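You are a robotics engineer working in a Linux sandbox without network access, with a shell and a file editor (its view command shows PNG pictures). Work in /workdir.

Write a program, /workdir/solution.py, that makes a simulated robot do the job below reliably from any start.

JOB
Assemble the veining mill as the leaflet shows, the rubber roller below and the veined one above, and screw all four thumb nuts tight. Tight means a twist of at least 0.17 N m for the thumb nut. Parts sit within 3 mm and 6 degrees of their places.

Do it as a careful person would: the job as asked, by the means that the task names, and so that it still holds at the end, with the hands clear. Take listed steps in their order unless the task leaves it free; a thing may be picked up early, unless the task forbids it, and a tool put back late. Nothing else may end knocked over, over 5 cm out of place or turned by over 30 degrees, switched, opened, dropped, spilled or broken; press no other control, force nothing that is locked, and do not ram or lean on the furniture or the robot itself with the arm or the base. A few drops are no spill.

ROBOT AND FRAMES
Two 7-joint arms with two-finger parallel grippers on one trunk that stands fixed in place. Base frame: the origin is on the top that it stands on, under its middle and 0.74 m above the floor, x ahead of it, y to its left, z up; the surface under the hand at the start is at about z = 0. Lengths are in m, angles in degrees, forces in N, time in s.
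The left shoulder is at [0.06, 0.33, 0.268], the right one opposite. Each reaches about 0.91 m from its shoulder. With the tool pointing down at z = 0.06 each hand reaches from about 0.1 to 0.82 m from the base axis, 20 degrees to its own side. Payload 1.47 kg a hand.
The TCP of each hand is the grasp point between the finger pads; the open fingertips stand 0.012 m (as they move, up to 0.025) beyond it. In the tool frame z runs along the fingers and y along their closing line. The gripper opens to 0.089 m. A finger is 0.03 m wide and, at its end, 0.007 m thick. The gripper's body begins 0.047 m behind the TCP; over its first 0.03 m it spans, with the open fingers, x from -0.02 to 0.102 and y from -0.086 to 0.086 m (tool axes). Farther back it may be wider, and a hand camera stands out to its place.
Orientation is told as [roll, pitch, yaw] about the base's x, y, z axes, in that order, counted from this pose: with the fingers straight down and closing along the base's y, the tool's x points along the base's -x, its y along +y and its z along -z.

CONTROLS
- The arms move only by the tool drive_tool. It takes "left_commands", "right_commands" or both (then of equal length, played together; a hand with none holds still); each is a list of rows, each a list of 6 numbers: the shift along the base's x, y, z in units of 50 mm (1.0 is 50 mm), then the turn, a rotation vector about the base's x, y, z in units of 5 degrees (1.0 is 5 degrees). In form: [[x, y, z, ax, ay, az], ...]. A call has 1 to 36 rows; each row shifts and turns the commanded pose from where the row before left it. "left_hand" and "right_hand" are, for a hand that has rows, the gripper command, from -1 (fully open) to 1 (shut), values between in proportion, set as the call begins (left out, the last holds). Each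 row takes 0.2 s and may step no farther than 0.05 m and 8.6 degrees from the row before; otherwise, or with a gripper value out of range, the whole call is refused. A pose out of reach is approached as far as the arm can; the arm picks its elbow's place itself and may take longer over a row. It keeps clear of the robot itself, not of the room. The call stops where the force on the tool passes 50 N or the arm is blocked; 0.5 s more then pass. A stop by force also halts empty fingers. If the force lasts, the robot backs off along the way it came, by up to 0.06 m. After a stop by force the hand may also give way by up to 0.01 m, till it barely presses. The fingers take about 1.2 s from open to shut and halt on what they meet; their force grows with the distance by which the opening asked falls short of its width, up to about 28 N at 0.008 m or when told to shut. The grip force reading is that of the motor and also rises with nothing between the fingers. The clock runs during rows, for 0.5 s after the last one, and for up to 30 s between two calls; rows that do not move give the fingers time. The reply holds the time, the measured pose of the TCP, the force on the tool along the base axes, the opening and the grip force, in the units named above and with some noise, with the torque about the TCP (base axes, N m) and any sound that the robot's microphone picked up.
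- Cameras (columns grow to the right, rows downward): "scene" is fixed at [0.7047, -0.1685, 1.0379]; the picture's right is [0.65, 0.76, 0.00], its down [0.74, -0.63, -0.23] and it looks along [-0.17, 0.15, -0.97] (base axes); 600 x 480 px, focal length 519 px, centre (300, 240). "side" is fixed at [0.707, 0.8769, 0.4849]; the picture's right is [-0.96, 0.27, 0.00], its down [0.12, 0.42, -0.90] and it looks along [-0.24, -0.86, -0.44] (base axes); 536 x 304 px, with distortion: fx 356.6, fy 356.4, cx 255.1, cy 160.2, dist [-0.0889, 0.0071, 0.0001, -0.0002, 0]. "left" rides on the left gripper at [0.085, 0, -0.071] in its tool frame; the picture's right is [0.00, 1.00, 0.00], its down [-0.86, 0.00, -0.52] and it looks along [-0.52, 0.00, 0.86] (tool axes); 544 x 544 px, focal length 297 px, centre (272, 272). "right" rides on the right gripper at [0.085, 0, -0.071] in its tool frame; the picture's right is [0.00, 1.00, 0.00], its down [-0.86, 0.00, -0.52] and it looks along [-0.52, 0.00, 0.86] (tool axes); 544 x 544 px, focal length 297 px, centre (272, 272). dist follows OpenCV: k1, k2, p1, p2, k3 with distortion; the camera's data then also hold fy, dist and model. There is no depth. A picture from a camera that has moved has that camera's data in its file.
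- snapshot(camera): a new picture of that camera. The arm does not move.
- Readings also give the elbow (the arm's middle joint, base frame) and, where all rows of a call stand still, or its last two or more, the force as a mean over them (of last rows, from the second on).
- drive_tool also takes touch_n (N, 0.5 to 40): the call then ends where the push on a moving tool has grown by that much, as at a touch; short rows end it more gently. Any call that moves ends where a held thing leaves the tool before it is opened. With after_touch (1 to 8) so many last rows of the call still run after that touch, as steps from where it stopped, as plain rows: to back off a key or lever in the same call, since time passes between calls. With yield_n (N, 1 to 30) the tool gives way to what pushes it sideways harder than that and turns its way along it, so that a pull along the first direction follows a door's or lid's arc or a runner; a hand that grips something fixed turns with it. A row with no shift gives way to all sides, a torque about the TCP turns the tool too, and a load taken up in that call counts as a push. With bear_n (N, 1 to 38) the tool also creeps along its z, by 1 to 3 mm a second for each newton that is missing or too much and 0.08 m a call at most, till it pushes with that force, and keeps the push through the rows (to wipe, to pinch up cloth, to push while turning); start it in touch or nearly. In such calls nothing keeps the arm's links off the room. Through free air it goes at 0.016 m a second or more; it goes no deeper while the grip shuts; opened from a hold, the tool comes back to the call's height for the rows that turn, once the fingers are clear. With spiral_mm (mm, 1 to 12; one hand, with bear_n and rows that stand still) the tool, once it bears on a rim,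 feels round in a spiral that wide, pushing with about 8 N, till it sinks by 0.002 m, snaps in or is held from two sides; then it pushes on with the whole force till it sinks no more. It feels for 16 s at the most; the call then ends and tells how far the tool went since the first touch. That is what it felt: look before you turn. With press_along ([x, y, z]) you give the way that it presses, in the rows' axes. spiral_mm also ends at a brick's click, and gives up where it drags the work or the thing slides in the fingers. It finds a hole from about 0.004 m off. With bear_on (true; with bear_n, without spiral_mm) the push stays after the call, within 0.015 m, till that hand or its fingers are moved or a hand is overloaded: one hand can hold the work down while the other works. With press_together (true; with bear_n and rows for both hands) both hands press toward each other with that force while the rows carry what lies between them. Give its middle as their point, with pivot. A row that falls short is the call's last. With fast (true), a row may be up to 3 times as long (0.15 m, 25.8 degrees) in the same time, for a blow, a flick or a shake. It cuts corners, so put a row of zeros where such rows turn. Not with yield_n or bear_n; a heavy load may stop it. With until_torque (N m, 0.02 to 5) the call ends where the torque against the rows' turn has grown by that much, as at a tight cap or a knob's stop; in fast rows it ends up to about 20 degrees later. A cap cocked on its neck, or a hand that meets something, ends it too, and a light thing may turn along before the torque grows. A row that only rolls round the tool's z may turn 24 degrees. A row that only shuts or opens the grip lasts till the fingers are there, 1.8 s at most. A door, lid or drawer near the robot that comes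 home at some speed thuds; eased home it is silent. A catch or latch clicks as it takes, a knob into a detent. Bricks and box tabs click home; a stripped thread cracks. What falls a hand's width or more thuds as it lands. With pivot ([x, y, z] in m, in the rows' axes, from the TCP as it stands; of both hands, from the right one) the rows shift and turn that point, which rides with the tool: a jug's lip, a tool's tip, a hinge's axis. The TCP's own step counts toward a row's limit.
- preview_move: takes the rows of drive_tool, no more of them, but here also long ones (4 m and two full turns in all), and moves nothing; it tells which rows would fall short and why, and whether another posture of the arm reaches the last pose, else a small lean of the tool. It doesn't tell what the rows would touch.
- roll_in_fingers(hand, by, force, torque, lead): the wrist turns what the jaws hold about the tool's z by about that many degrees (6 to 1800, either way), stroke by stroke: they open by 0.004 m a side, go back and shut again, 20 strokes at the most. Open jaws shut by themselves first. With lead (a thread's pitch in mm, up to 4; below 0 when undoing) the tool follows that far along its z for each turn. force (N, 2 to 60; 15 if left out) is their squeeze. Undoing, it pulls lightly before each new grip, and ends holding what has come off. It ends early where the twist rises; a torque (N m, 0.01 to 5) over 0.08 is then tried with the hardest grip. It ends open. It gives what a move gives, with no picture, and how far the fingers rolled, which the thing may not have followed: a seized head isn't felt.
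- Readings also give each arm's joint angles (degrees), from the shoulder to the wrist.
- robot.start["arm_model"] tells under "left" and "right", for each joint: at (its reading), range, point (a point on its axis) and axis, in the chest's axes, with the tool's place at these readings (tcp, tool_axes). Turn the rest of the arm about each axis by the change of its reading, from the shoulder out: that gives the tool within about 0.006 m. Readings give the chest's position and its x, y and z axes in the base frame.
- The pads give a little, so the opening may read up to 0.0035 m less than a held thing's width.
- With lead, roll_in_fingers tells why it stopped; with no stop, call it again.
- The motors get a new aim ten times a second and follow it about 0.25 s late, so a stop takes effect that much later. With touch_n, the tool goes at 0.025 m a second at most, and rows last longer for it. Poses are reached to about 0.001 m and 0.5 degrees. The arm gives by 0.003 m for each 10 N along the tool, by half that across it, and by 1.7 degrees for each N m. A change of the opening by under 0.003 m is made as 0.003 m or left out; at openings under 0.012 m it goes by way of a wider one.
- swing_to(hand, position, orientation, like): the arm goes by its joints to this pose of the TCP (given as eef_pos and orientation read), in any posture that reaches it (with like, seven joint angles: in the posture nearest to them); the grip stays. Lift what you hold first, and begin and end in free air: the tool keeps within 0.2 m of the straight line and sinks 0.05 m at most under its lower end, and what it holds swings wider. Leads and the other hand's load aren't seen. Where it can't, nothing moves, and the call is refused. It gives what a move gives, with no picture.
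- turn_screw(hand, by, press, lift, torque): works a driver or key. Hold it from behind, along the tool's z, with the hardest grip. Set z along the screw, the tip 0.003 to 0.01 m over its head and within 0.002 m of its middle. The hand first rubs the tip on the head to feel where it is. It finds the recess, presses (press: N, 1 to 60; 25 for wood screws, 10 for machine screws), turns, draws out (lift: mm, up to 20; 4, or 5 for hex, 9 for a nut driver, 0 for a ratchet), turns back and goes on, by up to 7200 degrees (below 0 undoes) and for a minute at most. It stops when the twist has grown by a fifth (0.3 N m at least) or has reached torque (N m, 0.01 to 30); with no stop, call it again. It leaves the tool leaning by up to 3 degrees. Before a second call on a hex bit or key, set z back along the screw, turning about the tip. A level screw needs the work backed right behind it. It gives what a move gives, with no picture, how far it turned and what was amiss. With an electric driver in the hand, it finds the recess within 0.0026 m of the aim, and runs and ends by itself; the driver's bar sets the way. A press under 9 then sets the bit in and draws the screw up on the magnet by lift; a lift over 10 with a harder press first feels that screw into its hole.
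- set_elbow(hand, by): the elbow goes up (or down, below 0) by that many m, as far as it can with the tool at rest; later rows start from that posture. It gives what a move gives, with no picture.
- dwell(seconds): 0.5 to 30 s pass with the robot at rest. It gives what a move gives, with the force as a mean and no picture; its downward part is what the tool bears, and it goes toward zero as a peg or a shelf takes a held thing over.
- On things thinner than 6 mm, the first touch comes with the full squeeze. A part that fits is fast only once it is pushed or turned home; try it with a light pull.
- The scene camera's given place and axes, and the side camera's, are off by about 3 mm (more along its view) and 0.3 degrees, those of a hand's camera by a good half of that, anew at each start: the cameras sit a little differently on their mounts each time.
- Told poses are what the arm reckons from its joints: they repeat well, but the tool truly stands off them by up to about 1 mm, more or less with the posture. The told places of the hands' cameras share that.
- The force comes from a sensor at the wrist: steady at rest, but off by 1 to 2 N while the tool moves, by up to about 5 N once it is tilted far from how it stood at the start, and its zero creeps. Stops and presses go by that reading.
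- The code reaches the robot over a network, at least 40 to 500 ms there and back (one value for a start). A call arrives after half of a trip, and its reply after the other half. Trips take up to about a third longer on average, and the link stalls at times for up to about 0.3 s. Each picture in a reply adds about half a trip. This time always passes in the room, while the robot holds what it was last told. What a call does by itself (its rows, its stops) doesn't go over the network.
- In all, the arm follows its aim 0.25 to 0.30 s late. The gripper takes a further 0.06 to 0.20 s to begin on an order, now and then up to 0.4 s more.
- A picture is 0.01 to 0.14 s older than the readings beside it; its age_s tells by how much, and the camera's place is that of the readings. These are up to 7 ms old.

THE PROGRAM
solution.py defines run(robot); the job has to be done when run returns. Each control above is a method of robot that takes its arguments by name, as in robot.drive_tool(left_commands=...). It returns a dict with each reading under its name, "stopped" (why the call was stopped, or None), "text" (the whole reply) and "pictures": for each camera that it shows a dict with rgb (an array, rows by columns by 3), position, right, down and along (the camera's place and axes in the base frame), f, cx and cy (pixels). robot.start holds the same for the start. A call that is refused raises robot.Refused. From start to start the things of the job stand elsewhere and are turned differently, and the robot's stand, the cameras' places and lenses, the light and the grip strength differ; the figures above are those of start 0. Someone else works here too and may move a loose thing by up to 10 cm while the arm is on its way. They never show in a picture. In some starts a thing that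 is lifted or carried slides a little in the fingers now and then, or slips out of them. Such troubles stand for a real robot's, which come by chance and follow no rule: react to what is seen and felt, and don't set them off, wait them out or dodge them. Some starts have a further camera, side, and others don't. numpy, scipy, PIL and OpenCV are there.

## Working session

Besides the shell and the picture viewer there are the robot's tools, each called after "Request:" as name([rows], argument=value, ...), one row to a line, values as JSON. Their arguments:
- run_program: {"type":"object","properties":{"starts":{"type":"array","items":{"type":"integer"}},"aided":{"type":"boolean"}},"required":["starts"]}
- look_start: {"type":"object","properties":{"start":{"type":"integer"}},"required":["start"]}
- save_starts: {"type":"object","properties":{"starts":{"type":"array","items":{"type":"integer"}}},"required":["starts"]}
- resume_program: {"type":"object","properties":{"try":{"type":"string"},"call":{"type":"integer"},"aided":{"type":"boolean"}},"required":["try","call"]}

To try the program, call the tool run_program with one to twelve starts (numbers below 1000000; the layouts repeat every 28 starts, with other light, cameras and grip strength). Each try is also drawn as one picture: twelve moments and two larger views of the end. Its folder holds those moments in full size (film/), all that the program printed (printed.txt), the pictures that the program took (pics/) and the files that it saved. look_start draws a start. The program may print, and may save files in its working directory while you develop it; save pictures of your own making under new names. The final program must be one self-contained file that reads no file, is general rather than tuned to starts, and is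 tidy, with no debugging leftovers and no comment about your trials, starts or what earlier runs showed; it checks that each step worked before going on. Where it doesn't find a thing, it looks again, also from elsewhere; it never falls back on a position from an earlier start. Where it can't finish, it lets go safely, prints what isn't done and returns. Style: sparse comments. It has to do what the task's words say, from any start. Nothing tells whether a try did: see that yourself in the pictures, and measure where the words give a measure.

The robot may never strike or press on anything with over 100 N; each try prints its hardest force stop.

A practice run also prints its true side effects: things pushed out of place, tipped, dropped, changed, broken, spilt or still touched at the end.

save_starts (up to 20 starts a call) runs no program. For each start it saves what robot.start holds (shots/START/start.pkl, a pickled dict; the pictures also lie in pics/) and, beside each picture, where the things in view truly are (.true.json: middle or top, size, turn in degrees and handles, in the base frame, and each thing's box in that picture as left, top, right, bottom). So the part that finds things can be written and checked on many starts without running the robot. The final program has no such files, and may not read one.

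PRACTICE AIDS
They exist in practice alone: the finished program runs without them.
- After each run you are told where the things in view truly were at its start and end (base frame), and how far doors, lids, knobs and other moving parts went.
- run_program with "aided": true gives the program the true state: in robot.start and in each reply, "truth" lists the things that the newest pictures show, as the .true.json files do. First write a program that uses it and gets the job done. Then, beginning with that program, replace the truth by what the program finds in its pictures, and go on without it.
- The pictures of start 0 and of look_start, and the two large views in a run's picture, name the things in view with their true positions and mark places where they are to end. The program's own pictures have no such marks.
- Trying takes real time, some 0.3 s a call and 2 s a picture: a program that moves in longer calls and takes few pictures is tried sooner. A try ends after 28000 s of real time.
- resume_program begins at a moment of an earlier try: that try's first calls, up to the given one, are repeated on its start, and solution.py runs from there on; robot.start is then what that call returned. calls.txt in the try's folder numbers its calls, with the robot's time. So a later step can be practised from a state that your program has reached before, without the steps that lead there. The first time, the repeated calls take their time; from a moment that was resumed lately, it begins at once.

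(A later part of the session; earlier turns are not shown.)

```bash
cd /workdir && cat src/a_geom.py src/b_shape.py src/d_parts.py src/e_arm.py
```

```text
"""Assembles the veining mill: finds the parts with the hand cameras, fits them by touch and tightens the nuts."""
import collections
import functools
import itertools

import cv2
import numpy as np
from scipy import ndimage
from scipy.spatial import ConvexHull
from scipy.spatial.transform import Rotation

MM = 0.001
X, Y, Z = np.eye(3)


# ---------------------------------------------------------------- poses (4 x 4 matrices)

def unit(v):
    return v / (np.linalg.norm(v, axis=-1, keepdims=True) + 1e-12)


def shift(*xyz):
    T = np.eye(4)
    T[:3, 3] = np.ravel(xyz)
    return T


def lift(T, height):
    return shift(0, 0, height) @ T


def turn(axis, degrees):
    return twist(np.r_[0, 0, 0, np.asarray(axis) * np.radians(degrees)])


def twist(v):
    T = shift(v[:3])
    T[:3, :3] = cv2.Rodrigues(np.asarray(v[3:], float))[0]
    return T


def untwist(T):
    return np.r_[T[:3, 3], Rotation.from_matrix(T[:3, :3]).as_rotvec()]


def inv(T):
    U = np.eye(4)
    U[:3, :3] = T[:3, :3].T
    U[:3, 3] = -T[:3, 3] @ T[:3, :3]
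    return U


def apply(T, P):
    return P @ T[:3, :3].T + T[:3, 3]


def about(point, T):
    return shift(point) @ T @ shift(-np.asarray(point))


def angle(a, b):
    return np.degrees(np.arccos(np.clip(unit(a) @ unit(b), -1, 1)))


def align(a, b):
    """The smallest turn that takes direction a to direction b."""
    axis = np.cross(a, b)
    if np.linalg.norm(axis) < 1e-9:
        axis = np.cross(a, X if abs(a[0]) < 0.9 else Y)
    return turn(unit(axis), angle(a, b))


def heading(v):
    return np.degrees(np.arctan2(v[1], v[0]))


def apart(A, B):
    """Distance and angle between two poses."""
    d = untwist(inv(A) @ B)
    return np.linalg.norm(d[:3]), np.degrees(np.linalg.norm(d[3:]))


def between(A, B, share):
    T = twist(np.r_[0, 0, 0, untwist(B @ inv(A))[3:] * share]) @ A
    T[:3, 3] = A[:3, 3] + share * (B[:3, 3] - A[:3, 3])
    return T


# ---------------------------------------------------------------- shapes (sizes in mm)

class Block:
    """A box, or with an axis the cylinder that fills it; a size is a range or a half width."""

    def __init__(self, x, y, z, axis=None, cut=False):
        self.lo, self.hi = np.array([(-s, s) if np.isscalar(s) else s for s in (x, y, z)], float).T * MM
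        self.mid, self.half = (self.lo + self.hi) / 2, (self.hi - self.lo) / 2
        self.axis, self.cut = axis, cut
        if axis is not None:
            self.along, self.u, self.v = np.roll(np.eye(3), -axis, 0)
            self.radius, self.length = self.half @ self.u, self.half @ self.along

    def distance(self, P):
        """How far the points lie outside; below zero inside."""
        d = np.abs(P - self.mid)
        if self.axis is None:
            out = np.moveaxis(d - self.half, -1, 0)
        else:
            out = np.array([d @ self.along - self.length, np.hypot(d @ self.u, d @ self.v) - self.radius])
        return np.sqrt((np.maximum(out, 0) ** 2).sum(0)) + np.minimum(out.max(0), 0)

    def skin(self, step):
        """Points all over the surface."""
        if self.axis is None:
            P = lattice(*(np.linspace(-h, h, int(np.ceil(2 * h / step)) + 1) for h in self.half))
            return self.mid + P[(np.abs(P) >= self.half - 1e-9).any(1)]
        ring = self.ring(max(8, round(2 * np.pi * self.radius / step)))
        rings = [(self.radius, s) for s in np.linspace(-self.length, self.length, int(np.ceil(2 * self.length / step)) + 1)]
        rings += [(r, s * self.length) for r in np.arange(self.radius - step, 0, -step) for s in (-1, 1)]
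        return np.vstack([self.mid + r * ring + s * self.along for r, s in rings])

    def ring(self, n):
        a = (np.arange(n)[:, None] + 0.5) * 2 * np.pi / n
        return np.cos(a) * self.u + np.sin(a) * self.v

    def corners(self):
        if self.axis is None:
            return self.mid + self.half * lattice((-1, 1), (-1, 1), (-1, 1))
        return np.vstack([self.mid + self.radius * self.ring(20) + s * self.length * self.along for s in (-1, 1)])

    def edges(self, step):
        """Points and tangents wherever this block may give the shape an edge."""
        if self.axis is None:
            for a, u, v in (np.roll(np.eye(3), k, 0) for k in range(3)):
                for i, j in itertools.product((-1, 1), repeat=2):
                    yield line(self.mid + self.half * (i * u + j * v), a, self.half @ a, step)
            return
        ring = self.ring(max(10, round(2 * np.pi * self.radius / step)))
        for s in (-1, 1):
            yield self.mid + self.radius * ring + s * self.length * self.along, np.cross(self.along, ring)
            if self.cut:
                yield line(self.mid + s * self.radius * self.u, self.along, self.length, step)


def lattice(*axes):
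    return np.stack(np.meshgrid(*axes, indexing="ij"), -1).reshape(-1, len(axes))


def line(mid, along, half, step):
    n = max(1, round(2 * half / step))
    return mid + ((np.arange(n)[:, None] + 0.5) * 2 / n - 1) * half * along, np.tile(along, (n, 1))


class Shape:
    def __init__(self, blocks, step=2.0, cell=0.5):
        self.blocks, self.step, self.cell = blocks, step * MM, cell * MM
        self.solids = [b for b in blocks if not b.cut]
        self.hull = np.vstack([b.corners() for b in self.solids])
        self.lo, self.hi = np.min([b.lo for b in self.solids], 0), np.max([b.hi for b in self.solids], 0)
        self.mid, self.reach = (self.lo + self.hi) / 2, np.linalg.norm(self.hi - self.lo) / 2
        self.grid = None
        skin = np.vstack([b.skin(max(2 * self.step, self.reach / 12)) for b in self.solids])
        self.skin = skin[self.holds(skin - 0.002 * (skin - self.mid))]
        P, T = (np.vstack(a) for a in zip(*(e for b in blocks for e in b.edges(self.step))))
        u = unit(np.cross(T, np.eye(3)[np.abs(T).argmin(1)]))
        a = (np.arange(16)[:, None, None] + 0.5) * np.pi / 8
        round_about = np.cos(a) * u + np.sin(a) * np.cross(T, u)
        free = ~self.holds(P + 0.2 * MM * round_about)
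        count = free.sum(0)
        crease = (np.abs(count - 12) <= 1) | (np.abs(count - 4) <= 1)
        self.points, self.tangents, self.convex = P[crease], T[crease], count[crease] > 8
        self.outward = unit((round_about * free[..., None]).sum(0))[crease]

    def holds(self, P):
        inside = np.zeros(P.shape[:-1], bool)
        for b in self.blocks:
            inside = inside & (b.distance(P) > 0) if b.cut else inside | (b.distance(P) <= 0)
        return inside

    def distance(self, P):
        return np.min([b.distance(P) for b in self.solids], 0)

    def hides(self, P, eye):
        """Whether the shape lies between these points and the eye."""
        if self.grid is None:
            axes = [np.arange(a - 0.5 * self.cell, b + 1.5 * self.cell, self.cell) for a, b in zip(self.lo, self.hi)]
            self.grid = self.holds(lattice(*axes)).reshape([len(a) for a in axes])
        way = unit(eye - P).astype(np.float32)
        steps = np.cumsum(np.minimum(1.2 ** np.arange(60), 0.07 * self.reach / self.cell)).astype(np.float32)
        steps = steps[steps < 2 * self.reach / self.cell]
        at = ((P - self.lo) / self.cell + 1).astype(np.float32)
        index = [np.clip((at[:, k, None] + way[:, k, None] * steps).astype(int), 0, n - 1)
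                 for k, n in enumerate(self.grid.shape)]
        return self.grid[tuple(index)].any(1)

    def outline(self, eye):
        """The edges seen from the eye: points, tangents, outward normals and which of them are contours."""
        sight = unit(eye - self.points)
        facing = (sight * self.outward).sum(1)
        aside = np.abs((sight * np.cross(self.tangents, self.outward)).sum(1))
        seen = np.where(self.convex, facing + aside > 0.02, facing - aside > 0.15)
        found = [(self.points[seen], self.tangents[seen], self.outward[seen], (facing < aside)[seen])]
        for b in self.solids:
            if b.axis is not None:
                d = (eye - b.mid) * (1 - b.along)
                c = min(1.0, b.radius / np.linalg.norm(d))
                for s in (-1, 1):
                    n = c * unit(d) + s * np.sqrt(1 - c * c) * np.cross(b.along, unit(d))
                    P, T = line(b.mid + b.radius * n, b.along, b.length, self.step)
                    found.append((P, T, np.tile(n, (len(P), 1)), np.ones(len(P), bool)))
        P, T, N, contour = (np.concatenate(a) for a in zip(*found))
        seen = ~self.hides(P + N * self.cell, eye)
        return P[seen], T[seen], N[seen], contour[seen]



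# ---------------------------------------------------------------- the mill and its parts

def ramp(value, zero, one):
    return np.clip((value - zero) / (one - zero), 0, 1)


def paint(colour, tones):
    """How well tones, counted from those of the board's wood, fit a colour."""
    light, red, yellow = np.moveaxis(tones, -1, 0)
    green = ramp(red - 0.5 * yellow, -0.04, -0.08)
    if colour == "green":
        return green
    if colour == "blue":
        return ramp(yellow, -0.27, -0.36) * (1 - green)
    if colour == "red":
        return ramp(red, 0.2, 0.3)
    if colour == "brass":
        return np.maximum(ramp(yellow, 0.08, 0.16), ramp(yellow - red, 0.08, 0.14)) * ramp(red, 0.3, 0.2)
    low, high, warmest = GREYS[colour]
    grey = ramp(yellow, warmest + 0.04, warmest) * ramp(yellow, -0.36, -0.28) * (1 - green)
    return grey * ramp(light, low - 0.25, low) * ramp(light, high + 0.25, high)


def pair(x, y, z, **how):
    """Two blocks mirrored in x."""
    return [Block(side, y, z, **how) for side in (x, (-x[1], -x[0]))]


def rod(radius, z, x=0, y=0, cut=False):
    return Block((x - radius, x + radius), (y - radius, y + radius), z, 2, cut)


def bearing(height, *grooves):
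    return [Block(12, 13, (0, height)), *pair((8.5, 12), 18, (0, height)),
            *(Block(12, 6.4, (z - 6.4, z + 6.4), 0, cut=True) for z in grooves)]


def roller(end):
    return [Block(40, 20, 20, 0), Block(42.7, 11, 11, 0), Block((-72, end), 6, 6, 0)]


class Kind:
    """A sort of part, in the axes in which it sits in the mill.

    faces: where the jaws can take it, as (turn about z, width, half length, lowest z, highest z), the usual grip first;
    with no turn, it is taken by top and bottom as it lies.
    depth: how far the fingertips pass the top of that face. spin: the axis of a round part.
    entry, fall: how far above its seat it meets its guides, and may be let go. flips: half turns that leave it as it was.
    sway: the tilt from which it rights itself on a flat top.
    """

    def __init__(self, name, colour, blocks, seats, faces, depth, entry, fall=0, spin=None, flips="z", sway=12):
        self.name, self.colour, self.spin, self.sway = name, colour, spin, sway
        self.seats = [shift(np.array(seat) * MM) for seat in seats]
        self.faces = [(degrees, *np.array(sizes) * MM) for degrees, *sizes in faces]
        self.depth, self.entry, self.fall = depth * MM, entry * MM, fall * MM
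        large = max(b.half.max() for b in blocks) > 0.025
        self.shape = Shape(blocks, 2.0 if large else 1.5, 0.8 if large else 0.5)
        self.rough = Shape(blocks, 4.0 if large else 3.0, 1.0)
        self.alike = [np.eye(4)] + [about(self.shape.mid, turn({"x": X, "y": Y, "z": Z}[a], 180)) for a in flips]


GREYS = {"black": (-3, -0.45, -0.08), "rubber": (-0.9, -0.05, -0.08), "steel": (-0.5, 1, -0.065), "white": (-0.2, 1, -0.08)}
BOARD_HEIGHT = 0.009
POST, STUD, SOCKET = 58, 26, 44
STUDS = [(x, y) for x in (-POST, POST) for y in (-STUD, STUD)]


def on_both_posts(z):
    return [(-POST, 0, z), (POST, 0, z)]


FEED = Kind("feed plate", "white", [Block(12, 4.2, (0, 44)), Block(28.7, 19.9, (44, 47)), *pair((26.2, 28.7), 19.9, (47, 53))],
            [(0, -SOCKET, 13.5), (0, SOCKET, 13.5)], [(90, 58, 20, 44, 53), (0, 40, 29, 44, 50), (90, 24, 5, 0, 44), (0, 10, 12, 0, 44)],
            depth=16, entry=16, sway=0)
BOTTOM = Kind("bottom bearing", "white", bearing(26, 26), on_both_posts(13.5),
              [(90, 24, 18, 0, 26), (0, 36, 12, 0, 26)], depth=10, entry=97, fall=45)
RUBBER = Kind("rubber roller", "rubber", roller(72), [(0, 0, 39.5)], [(0, 40, 40, -1, 1)], depth=5, entry=77, fall=35, spin=X)
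MIDDLE = Kind("middle bearing", "blue", bearing(42, 0, 42), on_both_posts(39.5),
              [(90, 24, 18, 0, 42), (0, 36, 12, 0, 42)], depth=13, entry=71, fall=15, flips="xyz")
VEINED = Kind("veined roller", "brass", roller(81) + [Block((81, 95), 29, 29, 0)], [(0, 0, 81.5)], [(0, 40, 40, -1, 1)],
              depth=9, entry=35, fall=5, spin=X, flips="")
TOP = Kind("top bearing", "black", bearing(16, 0) + [rod(2.8, (16, 22))], on_both_posts(81.5),
           [(90, 24, 18, 0, 16), (0, 36, 12, 0, 16)], depth=8, entry=29, fall=22)
PAD = Kind("spring pad", "red", [rod(8.55, (0, 11)), rod(3.3, (0, 11), cut=True)], on_both_posts(97.5),
           [(90, 17.5, 1, 0, 11), (None, 11, 3, 2.5, 8.5)], depth=7, entry=8, fall=4, spin=Z, flips="xyz", sway=36)
BAR = Kind("yoke bar", "steel", [Block(9, 36, (0, 9)), *(rod(3.4, (0, 9), y=y, cut=True) for y in (-STUD, STUD))],
           on_both_posts(110), [(90, 18, 36, 0, 9), (0, 72, 9, 0, 9), (None, 9, 9, -31.5, 40.5)], depth=6.5, entry=21, fall=4, flips="xyz", sway=36)
NUT = Kind("thumb nut", "brass", [rod(7, (0, 4)), rod(11.9, (4, 15)), rod(3, (0, 15), cut=True)],
           [(x, y, 119) for x, y in STUDS], [(90, 24, 1, 4, 15), (None, 15, 4, 3.5, 11.5)], depth=10, entry=12, spin=Z, sway=24)
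LEAFLET_ORDER = [FEED, BOTTOM, RUBBER, MIDDLE, VEINED, TOP, PAD, BAR, NUT]

FRAME = Shape([Block(84.5, 65.5, (0, 13)), *(rod(2.9, (110, 131), x, y) for x, y in STUDS)] + [
    b for s in (np.array([1, 1]), np.array([-1, -1])) for b in (
        Block(15.3, sorted(s * (35.7, 52.3)), (13, 29)), Block(12.3, sorted(s * (38.7, 49.3)), (13, 29), cut=True),
        *pair((50, 66), sorted(s * (13.4, 34.8)), (13, 107)), *pair((52, 64), sorted(s * (15.4, 34.8)), (107, 110)))], 3, 1.0)
BOARD = Block(409, (-210, 138), (-9, 0))
STANDS = pair((36, 74), (-162, -138), (0, 14)) + [
    Block((x - 5, x + 5), (y - 14, y + 14), (0, z)) for x in (-323, -207) for y, z in ((10, 36), (-110, 26))]
LEAFLET, LEAFLET_POSE = Block(212, (0, 150), (-10, 298)), shift(0, 0.142, 0) @ turn(X, -30)

# ---------------------------------------------------------------- arms

OPEN, TRAVEL = 0.089, 0.22
ELBOW_BACK = -0.11  # a wall stands behind the robot
LEFTMOST = {"left": 3, "right": 90}  # turned further, the left shoulder's housing meets the leaflet
DOWN = turn(Y, 180)
CAMERA = shift(0.085, 0, -0.071) @ turn(Y, -31.25) @ turn(Z, 90)


def tool_pose(position, yaw, lean=0.0):
    return shift(position) @ turn(Z, yaw) @ turn(Y, lean) @ DOWN


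def tip_reach(width):
    """How far the fingertips stand beyond the TCP; the fingers swing on links."""
    return 0.025 - 0.0507 + np.sqrt(0.0507 ** 2 - (width / 2 - 0.0105) ** 2)


def finger_blocks(width, spare=0.0):
    """Pad, backing and knuckle of both fingers in the tool frame."""
    base = np.array([0, width / 2, tip_reach(width)]) / MM
    boxes = np.array([[(-15, 0, -39), (15, 6.5, 0)], [(-8, 6, -40), (8, 13, -8)], [(-13, 1, -55), (13, 18, -39)]]) + base
    boxes = np.concatenate([boxes, np.sort(boxes * (1, -1, 1), axis=1)]) + [[-spare], [spare]]
    return [Block(*box.T) for box in boxes]


@functools.cache
def hand_skin(width):
    """Points on the fingers and on the rest of the hand, at an opening in whole mm."""
    side, tip = width / 2, tip_reach(width * MM) / MM
    links = [np.linspace((x, s * a[0], a[1]), (x, s * b[0], b[1]), 12) * MM for s in (-1, 1) for half, a, b in (
        (13, (side + 1, tip - 55), (22, -50)), (7, (side + 18, tip - 42), (side + 52, tip - 62)),
        (7, (side + 52, tip - 62), (side + 45, tip - 95))) for x in (-half, 0, half)]
    body = [Block((-20, 28), 50, (-90, -44)), Block((-32, 32), 45, (-150, -90)), Block((66, 105), 15, (-97, -58)),
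            Block((28, 70), 15, (-125, -92)), Block((-54, -25), 17, (-117, -78)), rod(45, (-290, -150))]
    return (np.vstack([b.skin(0.003 if k % 3 < 2 else 0.006) for k, b in enumerate(finger_blocks(width * MM))]),
            np.vstack(links + [b.skin(0.005 if k == 0 else 0.015) for k, b in enumerate(body)]))


def hand_screens(tool, width):
    return [(tool, b) for b in finger_blocks(width, 1.0) + [Block((-20, 30), 90, (-150, -42))]]


class Arm:
    def __init__(self, robot, name, latest):
        self.robot, self.name, self.latest = robot, name, latest
        self.model = {k: np.array(v, float) for k, v in robot.start["arm_model"][name].items()}
        self.chest = np.array(robot.start["chest position"])
        self.shoulder = self.chest + self.model["point"][0]
        self.mount, self.mill = [np.eye(4)], None
        self.aim = self.pose
        self.in_hand = inv(View(robot.start["pictures"][name], self.mount).told) @ self.pose

    def read(self, what):
        return np.array(self.latest[f"{self.name}_{what}"], float)

    @property
    def pose(self):
        T = shift(self.read("eef_pos"))
        T[:3, :3] = Rotation.from_euler("xyz", self.read("orientation"), degrees=True).as_matrix()
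        return T @ DOWN

    @property
    def width(self):
        return float(self.read("gripper_width"))

    def chain(self, joints):
        """The joints' points and axes and the tool's pose at these joint angles."""
        m, T, points, axes = self.model, shift(self.chest), [], []
        for point, axis, change in zip(m["point"], unit(m["axis"]), joints - m["at"]):
            points.append(apply(T, point))
            axes.append(T[:3, :3] @ axis)
            step = turn(axis, change)
            step[:3, 3] = point - step[:3, :3] @ point
            T = T @ step
        tool = shift(m["tcp"])
        tool[:3, :3] = m["tool_axes"].T
        return np.array(points), np.array(axes), T @ tool

    def cramped(self, points, axes):
        """Whether the elbow would come near the wall, or the upper arm, which bulges to its right, near the leaflet."""
        if points[3, 0] - 0.04 * abs(axes[3, 0]) < ELBOW_BACK:
            return True
        upper = np.linspace(points[1], points[2], 20) - np.multiply.outer([0, 0.04], axes[1] * np.sign(axes[1, 1]))[:, None]
        return self.mill is not None and LEAFLET.distance(apply(inv(self.mill @ LEAFLET_POSE), upper)).min() < 0.065

    def posture(self, T):
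        """Joint angles for a tool pose with the elbow upright, or None where it is out of reach."""
        way, sign = heading(T[:3, 3] - 0.2 * T[:3, 2] - self.shoulder), np.sign(self.model["axis"][0, 2])
        for facing in np.minimum(way + np.array([0, -14, 14]), LEFTMOST[self.name]):
            q = np.array([sign * facing, 10, sign * (way - facing), 110, 0, 60, 0])
            _, axes, now = self.chain(q)
            q[6] = np.degrees(untwist(T @ inv(now))[3:] @ axes[6])
            for _ in range(25):
                points, axes, now = self.chain(q)
                miss = np.r_[T[:3, 3] - now[:3, 3], 0.3 * untwist(T @ inv(now))[3:]]
                if np.linalg.norm(miss) < 3e-4:
                    break
                J = np.vstack([np.cross(axes, now[:3, 3] - points).T, 0.3 * axes.T])[:, 1:]
                step = np.linalg.solve(J.T @ J + 1e-4 * np.eye(6), J.T @ miss)
                q[1:] += np.degrees(step * min(1, 0.4 / np.abs(step).max()))
            else:
                return None
            if self.cramped(points, axes):
                return None
            q[6] = (q[6] + 180) % 360 - 180
            low, high = self.model["range"].T
            if (np.minimum(q - low, high - q) > (7, 7, 7, 3, 7, 7, 7)).all() and q[3] > 25 and q[5] > 15:
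                return q
        return None

    def above(self, T, height):
        """The pose at this height at least, as far out from the shoulder as the arm needs there; or None."""
        raised, away = lift(T, max(0, height - T[2, 3])), unit((T[:3, 3] - self.shoulder) * (1, 1, 0))
        poses = (shift(away * out) @ raised for out in (0, 0.025, 0.05, 0.08))
        return next((P for P in poses if self.posture(P) is not None), None)

    def call(self, control, **arguments):
        self.latest.update(getattr(self.robot, control)(**arguments))
        return self.latest

    def drive(self, path, width=None, still=0, **options):
        """Plays the poses as rows; returns why it stopped early, or None."""
        rows, before = [], self.aim
        for T in list(path) + [path[-1] if len(path) else self.aim] * still:
            rows.append(np.r_[(T[:3, 3] - before[:3, 3]) / 0.05, np.degrees(untwist(T @ inv(before))[3:]) / 5].tolist())
            before = T
        if width is not None:
            options[f"{self.name}_hand"] = float(np.clip(1 - 2 * width / OPEN, -1, 1))
        for k in range(0, len(rows), 36):
            stopped = self.call("drive_tool", **{f"{self.name}_commands": rows[k:k + 36]}, **options)["stopped"]
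            if stopped:
                break
        if stopped and "row's line" in stopped:
            path = [self.aim, *path]
            line = [between(A, B, k / 10) for A, B in zip(path, path[1:]) for k in range(11)]
            self.aim = min(line, key=lambda T: np.dot(apart(T, self.pose), (1, 0.001)))
        else:
            self.aim = self.pose if stopped else before
        return stopped

    def go(self, *targets, pace=0.04, **options):
        """Straight moves from the commanded pose through the targets; pace is a row's length, for all or for each."""
        path, before = [], self.aim
        for T, step in zip(targets, np.broadcast_to(pace, len(targets))):
            length, degrees = apart(before, T)
            n = max(1, int(np.ceil(max(length / step, degrees / 7.5) - 1e-6)))
            path += [between(before, T, (k + 1) / n) for k in range(n)]
            before = T
        return self.drive(path, **options)

    def bend(self, T, joints, pace=0.04):
        """A straight move on which the tool turns the way that the joints allow."""
        start, before = self.read("joint angles"), self.aim
        first, last = inv(self.chain(start)[2]) @ before, inv(self.chain(joints)[2]) @ T

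        def at(share):
            pose = self.chain(start + share * (joints - start))[2] @ between(first, last, share)
            pose[:3, 3] = between(before, T, share)[:3, 3]
            return pose

        degrees = max(apart(at(k / 12), at((k + 1) / 12))[1] for k in range(12)) * 12
        n = int(max(apart(before, T)[0] / pace, degrees / 7.5)) + 1
        return self.drive([at((k + 1) / n) for k in range(n)])

    def grip(self, width):
        return self.drive([], width, still=1)

    def ways(self, A, B):
        """Poses that the tool may pass on a level swing, whether it goes by the joints or in a straight line."""
        for joints, place in zip(np.linspace(self.posture(A), self.posture(B), 17), np.linspace(A[:3, 3], B[:3, 3], 17)):
            T = self.chain(joints)[2]
            yield from (shift(place - T[:3, 3]) @ T, lift(T, place[2] - T[2, 3]))

    def swing(self, T):
        """Goes to a pose by the joints, or in a straight line where the tool would dip on that way."""
        joints = self.posture(T)
        heights = [self.chain(q)[2][2, 3] for q in np.linspace(self.read("joint angles"), joints, 11)]
        if min(heights) < min(heights[0], heights[-1], TRAVEL) - 0.008:
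            return self.bend(T, joints)
        orientation = Rotation.from_matrix((T @ inv(DOWN))[:3, :3]).as_euler("xyz", degrees=True)
        try:
            stopped = self.call("swing_to", hand=self.name, position=T[:3, 3].tolist(), orientation=orientation.tolist(),
                                like=joints.tolist())["stopped"]
        except self.robot.Refused:
            return self.bend(T, joints)
        self.aim = self.pose if stopped else T
        return stopped

    def roll(self, degrees, **options):
        """Winds the open hand back, so that one stroke of the wrist does it, and turns what is between the fingers."""
        back = self.read("joint angles")[6] - 125
        self.drive([self.aim @ turn(Z, a) for a in np.linspace(0, back, int(abs(back) / 22) + 2)[1:]])
        stopped = self.call("roll_in_fingers", hand=self.name, by=degrees, **options)["stopped"]
        self.aim = self.pose
        return stopped or ""

    def look(self):
        """A picture at rest, with the camera placed by the same readings that the moves go by."""
        self.call("dwell", seconds=0.5)
        view = View(self.call("snapshot", camera=self.name)["pictures"][self.name], self.mount)
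        view.told[:3, 3] += (self.pose - view.told @ self.in_hand)[:3, 3]
        view.tool = view.told @ self.in_hand
        view.screens = hand_screens(view.tool, self.width)
        return view
```

```bash
cd /workdir && cat src/f_find.py; cat devtail.py quick.py drop.py sim.py rc3.py tr.sh lg.sh
```

```text
# ---------------------------------------------------------------- finding things

class Part:
    def __init__(self, kind, pose, score=1.0):
        self.kind, self.pose, self.score = kind, pose, score
        self.seated = self.inspected = False

    @property
    def centre(self):
        return apply(self.pose, self.kind.shape.mid)

    @property
    def upright(self):
        """Of the poses that look the same, the one whose top is highest."""
        if self.kind.spin is X:
            return self.pose @ turn(X, np.degrees(np.arctan2(-self.pose[2, 1], self.pose[2, 2])))
        return max((self.pose @ S for S in self.kind.alike), key=lambda T: round(T[2, 2], 3))

    @property
    def tilt(self):
        return angle(self.upright[:3, 2], Z)

    def solids(self):
        return [(self.pose, b) for b in self.kind.shape.solids]


def outline_mask(view, solids, grow):
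    """The pixels that these blocks cover."""
    mask, camera = np.zeros(view.size[::-1], np.uint8), inv(view.pose)
    for T, block in solids:
        P = apply(T, block.skin(0.05) if block.half.max() > 0.1 else block.corners())
        P = P[apply(camera, P)[:, 2] > 0.01]
        if len(P) > 2:
            cv2.fillConvexPoly(mask, cv2.convexHull(np.round(view.project(P)).astype(np.int32)), 1)
    return cv2.dilate(mask, np.ones((2 * grow + 1,) * 2, np.uint8)) > 0


def peaks(heat, size, least):
    """The cells that are highest within this many cells, best first."""
    cells = np.argwhere((heat == ndimage.maximum_filter(heat, 2 * size + 1)) & (heat > least))
    return cells[np.argsort(-heat[tuple(cells.T)])]


def clearest(views, point, count):
    """The views that show a place best, from different sides."""
    left = [v for v in views if v.sees(point[None], border=15)[0]]
    chosen = []
    while left and len(chosen) < count:
        chosen.append(min(left, key=lambda v: np.linalg.norm(v.eye - point) + sum(
            0.1 * ramp(angle(v.eye - point, c.eye - point), 35, 0) for c in chosen)))
        left.remove(chosen[-1])
    return chosen


def find_mill(views):
    """The frame's pose, with y toward the robot and the leaflet; None if it is in no view."""
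    grid = lattice(np.arange(0.15, 0.8, 0.004), np.arange(-0.5, 0.5, 0.004), [BOARD_HEIGHT + 0.013])
    tries = []
    for view in views:
        seen = view.sees(grid)
        if seen.sum() < 1000:
            continue
        tones = sample(view.tones, view.project(grid).reshape(-1, 250, 2))
        heat = paint("green", tones - np.median(tones.reshape(-1, 3)[seen], 0)) * seen.reshape(-1, 250)
        heat = ndimage.uniform_filter(heat, 37)
        for i, j in peaks(heat, 30, 0.3)[:2]:
            for yaw, aside in itertools.product(range(0, 180, 10), (-0.012, 0, 0.012)):
                pose = shift(*grid[i * 250 + j, :2], BOARD_HEIGHT) @ turn(Z, yaw) @ shift(aside, 0, 0)
                tries.append(fit(FRAME, pose, [view], (9, 5, 2), LEVEL))
    pose, score = max(tries, key=lambda t: t[1], default=(None, 0))
    if score < 0.3:
        return None
    return pose if pose[:3, 1] @ pose[:3, 3] < 0 else pose @ turn(Z, 180)


CELL = 0.0025
PLAN_X, PLAN_Y = np.arange(-0.55, 0.55, CELL), np.arange(-0.245, 0.28, CELL)
LEVEL = ((0.02, 0.02, 1e-5), (1e-5, 1e-5, 0.3))


class Scene:
    """The mill with its board, and the parts as they were last seen."""

    def __init__(self, mill):
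        self.mill, self.parts, self.wood = mill, [], None

    def furniture(self):
        return [(self.mill, b) for b in FRAME.solids + STANDS] + [(self.mill @ LEAFLET_POSE, LEAFLET)]

    def solids(self, but=None):
        return self.furniture() + [s for p in self.parts if p is not but for s in p.solids()]

    def inland(self, P):
        """How far points lie within the board's edge."""
        return (BOARD.half - np.abs(apply(inv(self.mill), P) - BOARD.mid))[..., :2].min(-1)

    def study(self, view):
        """Adds the tone of the wood to a view, and where it shows more than bare table or glare."""
        if hasattr(view, "wood"):
            return
        ground = view.ground(lattice(*(np.arange(n) for n in view.size[::-1]))[:, ::-1], BOARD_HEIGHT)
        ground = ground.reshape(*view.size[::-1], 3)
        inland = self.inland(ground)
        view.covered = outline_mask(view, self.furniture() + view.screens, 2)
        wood = view.tones[(inland > 0.005) & ~view.covered]
        if len(wood) > 8000 or self.wood is None:
            self.wood = np.median(wood[::7], 0) if len(wood) > 100 else np.median(view.tones, (0, 1))
        view.wood = self.wood
        light = sample(cv2.blur(view.tones[..., 0], (3, 3)), view.project(self.plan(0)))
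        relief = np.min([np.abs(light - np.array([ndimage.median_filter(row, 65) for row in light])),
                         np.abs(light - np.array([ndimage.median_filter(row, 65) for row in light.T]).T)], 0)
        cells = (apply(inv(self.mill), ground)[..., 1::-1] - (PLAN_Y[0], PLAN_X[0])) / CELL
        contrast = np.linalg.norm(cv2.morphologyEx(view.tones, cv2.MORPH_GRADIENT, np.ones((3, 3))), axis=2)
        near_edge = ramp(cv2.dilate(cv2.blur(contrast, (3, 3)) * (inland > 0.006), np.ones((21, 21))), 0.05, 0.12)
        view.unusual = np.where(inland > 0.002, 0.3 + 0.7 * near_edge, ramp(sample(relief, cells), 0.03, 0.1)).astype(np.float32)

    def plan(self, height):
        """A grid over the board and the table round it."""
        return apply(self.mill, lattice(PLAN_X, PLAN_Y, [height])).reshape(len(PLAN_X), -1, 3)

    def candidates(self, kind, views):
        """Places where the views show the kind's colour and nothing known accounts for it."""
        grid = self.plan(0.7 * (0.03 if kind.spin is X else kind.shape.hi[2]))
        total, weights = np.zeros((2, *grid.shape[:2]))
        for view in views:
            self.study(view)
            free = ~(view.covered | outline_mask(view, [s for p in self.parts for s in p.solids()], 2))
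            free[:3], free[-3:], free[:, :3], free[:, -3:] = False, False, False, False
            uv, sight = view.project(grid), view.eye - grid
            weight = sample(free.astype(np.float32), uv) * sight[..., 2] ** 2 / (sight ** 2).sum(-1) ** 2
            match = paint(kind.colour, sample(view.tones, uv) - view.wood)
            total += weight * match * (sample(view.unusual, uv) if kind.colour in GREYS else 1)
            weights += weight
        half = (kind.shape.solids[0].half if kind.spin is X else (kind.shape.hi - kind.shape.lo) / 2)[:2] / CELL
        share, heat = (total / (weights + 1)).astype(np.float32), 0
        for yaw in range(0, 180, 15):
            out = (np.abs(lattice(*[np.arange(-24, 25)] * 2) @ turn(Z, yaw)[:2, :2]) - half).max(1).reshape(49, 49)
            inner, rim = ramp(out, 0.5, -0.5), (out > 2) & (out < 5)
            heat = np.maximum(heat, cv2.filter2D(share, -1, inner / inner.sum() - 0.5 * rim / rim.sum()))
        return [grid[i, j] for i, j in peaks(ndimage.gaussian_filter(heat, 1), int(half.mean()), 0.1)]

    def heights(self, places):
        """How far over the board the mill stands at these places."""
        columns = places[:, None] * (1, 1, 0) + np.outer(np.arange(0.16, 0, -0.002), Z)
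        solids = [(self.mill, b) for b in FRAME.solids + [BOARD]] + [s for p in self.parts if p.seated for s in p.solids()]
        hit = np.min([b.distance(apply(inv(T), columns)) for T, b in solids], 0) < 0.0015
        return columns[0, hit.argmax(1), 2] - BOARD_HEIGHT

    def perches(self, kind, views):
        """Places on the mill itself where the views show the kind's colour."""
        grid = apply(self.mill, lattice(np.arange(-0.1, 0.101, 0.004), np.arange(-0.068, 0.069, 0.004), [0.4 * kind.shape.reach]))
        grid[:, 2] += self.heights(grid)
        seen = np.array([view.sees(grid, self.solids()) for view in views])
        match = np.array([paint(kind.colour, sample(view.tones, view.project(grid)[None])[0] - view.wood) for view in views])
        heat = ndimage.gaussian_filter(((match * seen).sum(0) / (seen.sum(0) + 1)).reshape(51, -1), 1.5)
        return [grid.reshape(51, -1, 3)[i, j] for i, j in peaks(heat, 2, 0.25)]

    def rate(self, kind, pose, views, edges):
        """Lowers the edges' score where the part's own colour is missing."""
        shares = []
        for view in views:
            P = apply(pose, 0.9 * kind.rough.skin + 0.1 * kind.rough.mid)
            if kind.spin is X:
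                P = P[np.abs(kind.rough.skin[:, 0]) < 0.04]
            P = P[view.sees(P, self.screens(pose, kind))]
            if len(P):
                shares.append(paint(kind.colour, sample(view.tones, view.project(P)[None])[0] - view.wood))
        share = np.concatenate(shares).mean() if shares else 0
        mirrors_the_wood = kind is FEED and pose[2, 2] < 0.8
        return edges - (0.1 if mirrors_the_wood else 0.4) * ramp(share, 0.75, 0.1)

    def screens(self, pose, kind):
        centre = apply(pose, kind.shape.mid)
        others = [p for p in self.parts if p.kind is not kind or np.linalg.norm(p.centre - centre) > 0.012]
        return [s for p in others for s in p.solids()] + self.furniture()

    def overlap(self, part):
        """How deep a part would reach into the board or into the known parts."""
        P, solids = apply(part.pose, part.kind.rough.skin), [s for p in self.parts for s in p.solids()] + [(self.mill, BOARD)]
        return -min(block.distance(apply(inv(T), P)).min() for T, block in solids)

    def on_frame(self, place):
        return (np.abs(apply(inv(self.mill), place)) < FRAME.hi)[:2].all()

    def clutter(self, but):
        """The height of the tallest loose part or stand."""
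        solids = [s for p in self.parts if p is not but and not p.seated for s in p.solids()]
        return max(apply(T, b.corners())[:, 2].max() for T, b in solids + [(self.mill, b) for b in STANDS])

    def rest(self, kind, R, place):
        """The part in this orientation, let down at this place."""
        pose = shift(*place[:2], 0) @ R @ shift(-kind.shape.mid * (kind.spin is not X))
        P = apply(pose, kind.shape.hull)
        return shift(0, 0, (np.where(self.inland(P) > 0.002, BOARD_HEIGHT, 0) - P[:, 2]).max()) @ pose

    def settle(self, kind, pose, views, reaches=(4, 2, 2), slack=(0.01, 0.3), axes=np.eye(3)):
        for view in views:
            self.study(view)
        pose, edges = fit(kind.shape, pose, views, reaches, slack, self.screens(pose, kind), axes)
        return Part(kind, pose, self.rate(kind, pose, views, edges))

    def search(self, kind, place, views, thorough):
        """The best fit of a part near this place: upright, or if thorough also leaning, lying or further off."""
        views = clearest(views, place, 4)
        if not views:
            return Part(kind, shift(place), 0.0)
        reach = int(np.clip(views[0].f * 0.2 * kind.shape.reach / np.linalg.norm(views[0].eye - place), 4, 9))
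        screens = self.screens(shift(place), kind)
        seeds = [self.rest(kind, R, place) for R in orientations(kind, thorough)]
        if thorough:
            seeds += [self.rest(kind, R, place + 0.33 * kind.shape.reach * turn(Z, way)[:3, 0])
                      for R in orientations(kind, False) for way in range(0, 360, 60)]
        if self.on_frame(place):
            seeds = [lift(pose, self.heights(place[None])[0]) for pose in seeds]
        tries = [fit(kind.rough, pose, views[:3], (reach, reach // 2 + 1), ((0.01, 0.01, 0.003), 0.25), screens) for pose in seeds]
        tries.sort(key=lambda t: -t[1])
        size = kind.shape.hi - kind.shape.lo
        if size.max() > 2 * np.median(size):
            slides = [shift(s * MM * np.eye(3)[size.argmax()]) for s in (-24, -16, -8, 8, 16, 24)]
            slides += [about(kind.shape.mid, turn(Z, a)) for a in (-8, 8)]
            tries += [fit(kind.rough, pose @ S, views[:3], (reach, 3), (0.01, 0.25), screens) for pose, _ in tries[:4] for S in slides]
            tries.sort(key=lambda t: -t[1])
        parts = [self.settle(kind, pose, views) for pose, _ in tries[:6]]
        best, body = max(parts, key=lambda p: p.score), max(kind.shape.solids, key=lambda b: b.half.prod())
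        changes = [about(body.mid, turn(Y, 180))] + [shift(0.0035 * way) for way in (X, Y, Z, -X, -Y, -Z) if thorough]
        parts += [self.settle(kind, best.pose @ change, views) for change in changes]
        for part in parts:
            part.score -= 0.3 * ramp(self.overlap(part), 0.002, 0.005) + 0.02 * (part.tilt > 120)
        return max(parts, key=lambda p: p.score)

    def level(self, part):
        """Sets a part that stands clear of the board's edge exactly upright; says whether it does."""
        inland = self.inland(part.centre)
        if part.kind.spin is X or part.tilt > 12 or -part.kind.shape.reach < inland < 0.008 and part.tilt > 3:
            return False
        R = align(part.upright[:3, 2], Z) @ part.upright
        R[:3, 3] = 0
        pose = self.rest(part.kind, R, part.centre)
        if abs(apply(pose, part.kind.shape.mid)[2] - part.centre[2]) > 0.004:
            return False
        part.pose = pose
        return True

    def find(self, kind, views, count):
        """Adds up to this many parts of a kind that the views show."""
        def best(least):
            kept = []
            for part in sorted(found, key=lambda p: -p.score):
                if part.score > least and all(np.linalg.norm(p.centre - part.centre) > 0.012 for p in self.parts + kept):
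                    kept.append(part)
            return kept[:count]

        places, found = self.candidates(kind, views)[:count + 8] if count else [], []
        for place in places:
            if len(found) <= count + 1 or len(best(GOOD)) < count:
                found.append(self.search(kind, place, views, False))
        for k, (place, part) in enumerate(zip(places[:count + 4], found)):
            if part.score < GOOD and len(best(GOOD)) < count or part.score > FAIR and self.inland(place) < kind.shape.reach / 2:
                found[k] = max(part, self.search(kind, place, views, True), key=lambda p: p.score)
        added = best(FAIR)
        self.parts += added
        return added


GOOD, FAIR = 0.4, 0.25


@functools.cache
def orientations(kind, toppled):
    """Ways for a part to stand, or to lean and lie, without those that look the same."""
    ups = [Z]
    if toppled:
        hull = ConvexHull(kind.shape.hull)
        sides = np.diff(hull.points[hull.simplices], axis=1)
        ups = list(-hull.equations[np.linalg.norm(np.cross(sides[:, 0], sides[:, 1]), axis=1) > 0.08 * hull.area, :3].round(3))
        ups += [u for u in lattice((-1, 0, 1), (-1, 0, 1), (-1, 0, 1)) if u.any()]
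        ups += [(np.cos(a) * 0.42, np.sin(a) * 0.42, 1) for a in np.arange(8) * np.pi / 4]
    kept, marks = [], np.zeros((0, 3, 3))
    for up, yaw in itertools.product(ups, range(0, 360, 18 if kind.spin is not X else 9)):
        R = turn(Z, yaw) @ align(np.array(up, float), Z)
        if kind.spin is X and abs(R[2, 0]) > 0.1:
            continue
        axes = np.eye(3) if kind.spin is None else np.tile(kind.spin, (3, 1))
        forms = [axes @ (R @ S)[:3, :3].T for S in kind.alike]
        if not len(marks) or min(np.linalg.norm(marks - f, axis=2).max(1).min() for f in forms) > (0.1 if kind.spin is X else 0.28):
            kept.append(R)
            marks = np.concatenate([marks, forms[:1]])
    return kept


import pickle, traceback, time
np.set_printoptions(precision=4,suppress=True,linewidth=200)
def pp(T): return np.r_[T[:3,3]*1e3,Rotation.from_matrix(T[:3,:3]).as_euler('xyz',degrees=True)].round(1).tolist()
LOG=dict(n=0,calls=0,job=None,f=None,pics=[])
def log(*a,view=None,items=()):
    if LOG['f'] is None: LOG['f']=open('log.txt','w')
    tag=''
    if view is not None:
        LOG['n']+=1; tag=f"<o{LOG['n']:03d}>"; im=cv2.resize(view.rgb[:,:,::-1].copy(),None,fx=2,fy=2,interpolation=cv2.INTER_CUBIC)
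        for p in items:
            P=apply(p.pose,p.kind.shape.outline(apply(inv(p.pose),view.eye))[0]); P=P[view.sees(P,LOG['job'].scene.screens(p.pose,p.kind))] if len(P) else P
            for q in view.project(P)*2+0.5: cv2.circle(im,(int(q[0]*8),int(q[1]*8)),6,(255,0,255),-1,cv2.LINE_AA,3)
        c=np.clip(view.project(items[0].centre)*2,220,868).astype(int)
        cv2.imwrite(f"o{LOG['n']:03d}.jpg",im[c[1]-220:c[1]+220,c[0]-220:c[0]+220])
    print(f"{LOG['calls']:4d} {LOG['job'].latest.get('clock',0):6.1f}",*a,tag,file=LOG['f'],flush=True)
_call,_look=Arm.call,Arm.look
def call(self,control,**k):
    LOG['calls']+=1; r=_call(self,control,**k)
    if 'sound' in r['text'] or 'thud' in r['text'] or 'crack' in r['text']: log('SOUND',[l for l in r['text'].split('\n') if 'sound' in l or 'thud' in l or 'crack' in l])
    if r['stopped'] and 'as much as was asked' not in r['stopped'] and 'twist' not in r['stopped']: log('STOP',r['stopped'])
    return r
def look(self):
    v=_look(self); p=dict(self.latest['pictures'][self.name]); p['rgb']=cv2.imencode('.png',p['rgb'])[1]
    with open('views.pkl','ab') as f: pickle.dump(dict(call=LOG['calls'],hand=self.name,pic=p,tool=v.tool,width=self.width,mount=self.mount[0],truth=self.latest.get('truth')),f)
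    return v
Arm.call,Arm.look=call,look
def state(job):
    return dict(mill=job.scene.mill,wood=job.scene.wood,parts=[(p.kind.name,p.pose,p.score,p.seated,p.inspected) for p in job.scene.parts],arms={a.name:(a.mount[0],a.mill,a.in_hand,a.aim,a in job.parked) for a in job.arms},calls=LOG['calls'])
_install=Job.install
def install(self,kind,seat):
    with open('states.pkl','ab') as f: pickle.dump(state(self),f)
    log('=====',kind.name,(seat[:3,3]*1e3).round()); return _install(self,kind,seat)
Job.install=install
def restore(robot,folder,call):
    states=[]
    with open(f'/workdir/runs/{folder}/states.pkl','rb') as f:
        while True:
            try: states.append(pickle.load(f))
            except EOFError: break
    st=[s for s in states if s['calls']<=call][-1]
    robot.start['pictures']={n:robot.snapshot(camera=n)['pictures'][n] for n in('left','right')}
    job=LOG['job']=Job(robot); LOG['calls']=call+2
    job.scene=Scene(st['mill']); job.scene.wood=st['wood']; kinds={k.name:k for k in LEAFLET_ORDER}
    for n,pose,score,seated,inspected in st['parts']:
        p=Part(kinds[n],pose,score); p.seated,p.inspected=seated,inspected; job.scene.parts.append(p)
    for a in job.arms:
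        a.mount[0],a.mill,a.in_hand,_,parked=st['arms'][a.name]
        if parked: job.parked.add(a)
    job.surveys=1
    return job
def carry_on(job):
    for kind in LEAFLET_ORDER:
        for seat in kind.seats[sum(p.seated and p.kind is kind for p in job.scene.parts):]: job.install(kind,seat)
    for a in job.arms: job.park(a)
def main(robot):
    job=LOG['job']=Job(robot)
    try: job.assemble()
    finally: job.withdraw(); print('undone',job.undone()); log('END',job.undone(),time.process_time())
def run(robot):
    try: main(robot)
    except SystemExit: pass
    except Exception: log(traceback.format_exc()); print(traceback.format_exc()[-300:])
def _screw(self,arm,nut,gap):
    arm.go(tool_pose(apply(nut,(NUT_GRIP+gap)*Z),heading(-arm.aim[:3,0]))); arm.roll(100,lead=1.0,torque=0.12); return True
Job.screw=_screw
_cs=Job.check_seat
def _check(self,arm,part,place):
    return _cs(self,arm,part,lift(place,0.0057) if part.kind is NUT else place)
Job.check_seat=_check
def main(robot):
    job=LOG['job']=restore(robot,'029_start63',CALL); rng=np.random.default_rng(3)
    for kind in DROPS:
        for k,part in enumerate([p for p in job.scene.parts if p.kind is kind and not p.seated]):
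            try:
                plan=job.planner(part).into(kind.seats[k])
                if plan is None: continue
                if job.pick(part,plan) is None: continue
                arm=plan.arm; start=arm.aim
                goal=lift(plan.goal,0.3); goal[2,3]=0.1
                way=unit((start[:3,3]-goal[:3,3])*(1,1,0)); goal=shift(way*rng.uniform(0,0.07))@goal
                below=max(0.03,-apply(goal@plan.held,kind.shape.hull)[:,2].min()+goal[2,3]); goal[2,3]=job.scene.mill[2,3]+0.155+below
                job.carry(plan,goal); arm.grip(plan.opening); job.load=None; job.scene.parts.remove(part)
                log('dropped',kind.name,(apply(inv(job.scene.mill),goal[:3,3])*1e3).round())
            except Trouble as t: log('trouble',t); job.put_back()
    for a in job.arms[::-1]:
        for yaw in (90,135,180,225,270):
            for c in ((0,0,0.19),):
                try: job.view_from(a,tool_pose(apply(job.scene.mill,np.array(c)),yaw))
                except Trouble: pass
    log('survey'); job.survey(); job.withdraw()
exec(open("/workdir/rec.py").read())
def log(*a,**k): pass
def fake(run,s=1,k=-1):
    job=Job.__new__(Job); job.arms=arms_of(s); job.left,job.right=job.arms; job.scene=scene_of(states(run)[k]); job.failed=[]; job.moved=collections.Counter()
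    for a in job.arms: a.mill=job.scene.mill
    for p in job.scene.parts: p.inspected=True
    job.verify=lambda p:p; job.loose=lambda kind: [p for p in job.scene.parts if p.kind is kind and not p.seated]
    return job
def show(pl,part):
    G=inv(pl.held); tip=apply(G,np.array([0,0,tip_reach(pl.width)]))*1e3
    return f'{pl.arm.name[0]} c{pl.cost:.1f} lean {angle(pl.tool[:3,2],-Z):.0f}->{angle(pl.goal[:3,2],-Z):.0f} w{pl.width*1e3:.0f} open {pl.opening*1e3:.0f} tip {tip.round(1)} end tilt {Part(part.kind,pl.goal@pl.held).tilt:.0f} at {pl.goal[:3,3].round(2)}'
def play(job,kinds=LEAFLET_ORDER,name='',verbose=False):
    sc=job.scene
    for kind in kinds:
        for seat in kind.seats:
            for n in range(5):
                t=time.time()
                try: part,plan,direct=job.choose(kind,seat)
                except Trouble as e: print(name,kind.name,'TROUBLE',e,[(p.centre.round(3),round(p.tilt)) for p in job.loose(kind)],f'{time.time()-t:.0f}s'); break
                if verbose or not direct or n or part.tilt>30 or time.time()-t>6: print(name,f'{part.kind.name:14s} t{part.tilt:.0f} {part.centre.round(2)} {time.time()-t:.1f}s','' if direct else 'ASIDE',show(plan,part),flush=True)
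                if direct: part.pose=sc.mill@seat; part.seated=True; break
                T=plan.goal@plan.held; R=T.copy(); R[:3,3]=0
                k=np.abs(R[2,:3]).argmax(); R=align(R[:3,k]*np.sign(R[2,k]),Z)@R
                part.pose=sc.rest(part.kind,R,apply(T,part.kind.shape.mid))
if __name__=='__main__':
    for run in sys.argv[1:]: play(fake(run),name=run[9:])
exec(open("/workdir/sim.py").read().rsplit("if __"+"name__",1)[0])
import warnings; warnings.simplefilter('ignore')
RESTS={'up':np.eye(4),'x':turn(X,90),'y':turn(Y,90),'inv':turn(X,180)}
def settle_(sc,kind,T):
    R=T.copy(); R[:3,3]=0
    k=np.abs(R[2,:3]).argmax(); R=align(R[:3,k]*np.sign(R[2,k]),Z)@R
    if kind is FEED and k<2: R=turn(unit(np.cross(R[:3,2],Z)),20)@R
    if kind is TOP and R[2,2]<-0.9: R=R@turn(X,22)
    return sc.rest(kind,R,apply(T,kind.shape.mid))
def attempt(job,kind,seat,verbose=False):
    sc=job.scene; seq=''; job.moved.clear()
    for n in range(8):
        try: part,plan,direct=job.choose(kind,seat)
        except Trouble as e: return seq+'X'
        if verbose: print('   ',part.kind.name,show(plan,part))
        seq+=plan.arm.name[0] if part.kind is kind else 'n'
        if direct: return seq+'.'
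        part.pose=settle_(sc,part.kind,plan.goal@plan.held)
    return seq+'LOOP'
RUNS=sorted(d[5:] for d in glob.glob('runs/03[25]_*') if len(states(d[5:]))>=18)
def case(seed,kind):
    rng=np.random.default_rng(seed); run=RUNS[rng.integers(len(RUNS))]
    k=sum(len(q.seats) for q in LEAFLET_ORDER[:LEAFLET_ORDER.index(kind)+1])-1
    job=fake(run,1,k); sc=job.scene; old=[p for p in sc.parts if p.kind is kind and not p.seated]
    start=old[0].centre if old else np.array([0.5,0.2,0]); sc.parts=[p for p in sc.parts if p not in old]; obs=Obstacles(sc.solids())
    rn=rng.choice(['up'] if kind.spin is X else ['x','y','x','y','inv','up']); R=RESTS[rn]
    for n in range(3000):
        place=start+rng.uniform(0,1)*(sc.mill[:3,3]-start)+rng.normal(0,0.04,3); yaw=rng.uniform(0,360)
        pose=settle_(sc,kind,shift(place)@turn(Z,yaw)@R)
        if place[0]<0.65 and obs.gap(apply(pose,kind.shape.skin))>0.0002: break
    part=Part(kind,pose); part.inspected=True; sc.parts.append(part)
    return job,f'{run} {rn} {part.centre.round(3)} yaw {yaw:.0f}'
if __name__=='__main__':
    a,b=int(sys.argv[1]),int(sys.argv[2])
    for name in sys.argv[3:]:
        kind=globals()[name]; out=[]; t=time.time()
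        for seed in range(a,b):
            job,text=case(seed,kind); r=attempt(job,kind,kind.seats[-1],b==a+1); out.append(r)
            if r[-1]!='.' or len(r)>5: print('  ',name,seed,r,text,flush=True)
        print(name,*out,f'{time.time()-t:.0f}s',flush=True)
for d in runs/$1_start*; do echo "== $d"; grep -E "trouble|STOP|SOUND|detour|touch|reach|END|plan.*None|Error" $d/log.txt | sed -E 's/; the commanded pose is now the measured one//; s/, /,/g; s/ +/ /g' | cut -c1-${W:-150}; done
# usage: lg.sh run [from] [to]
awk -v a=${2:-0} -v b=${3:-99999} '$1+0>=a && $1+0<=b' runs/$1/log.txt | grep -v -E " frame \[| found |^Trace|^  File|^    |^$" | sed -E 's/; the commanded pose is now the measured one//; s/\(the readings are from after the stop\)//; s/, /,/g; s/\.0([],])/\1/g; s/ +/ /g' | cut -c1-${W:-190}
```

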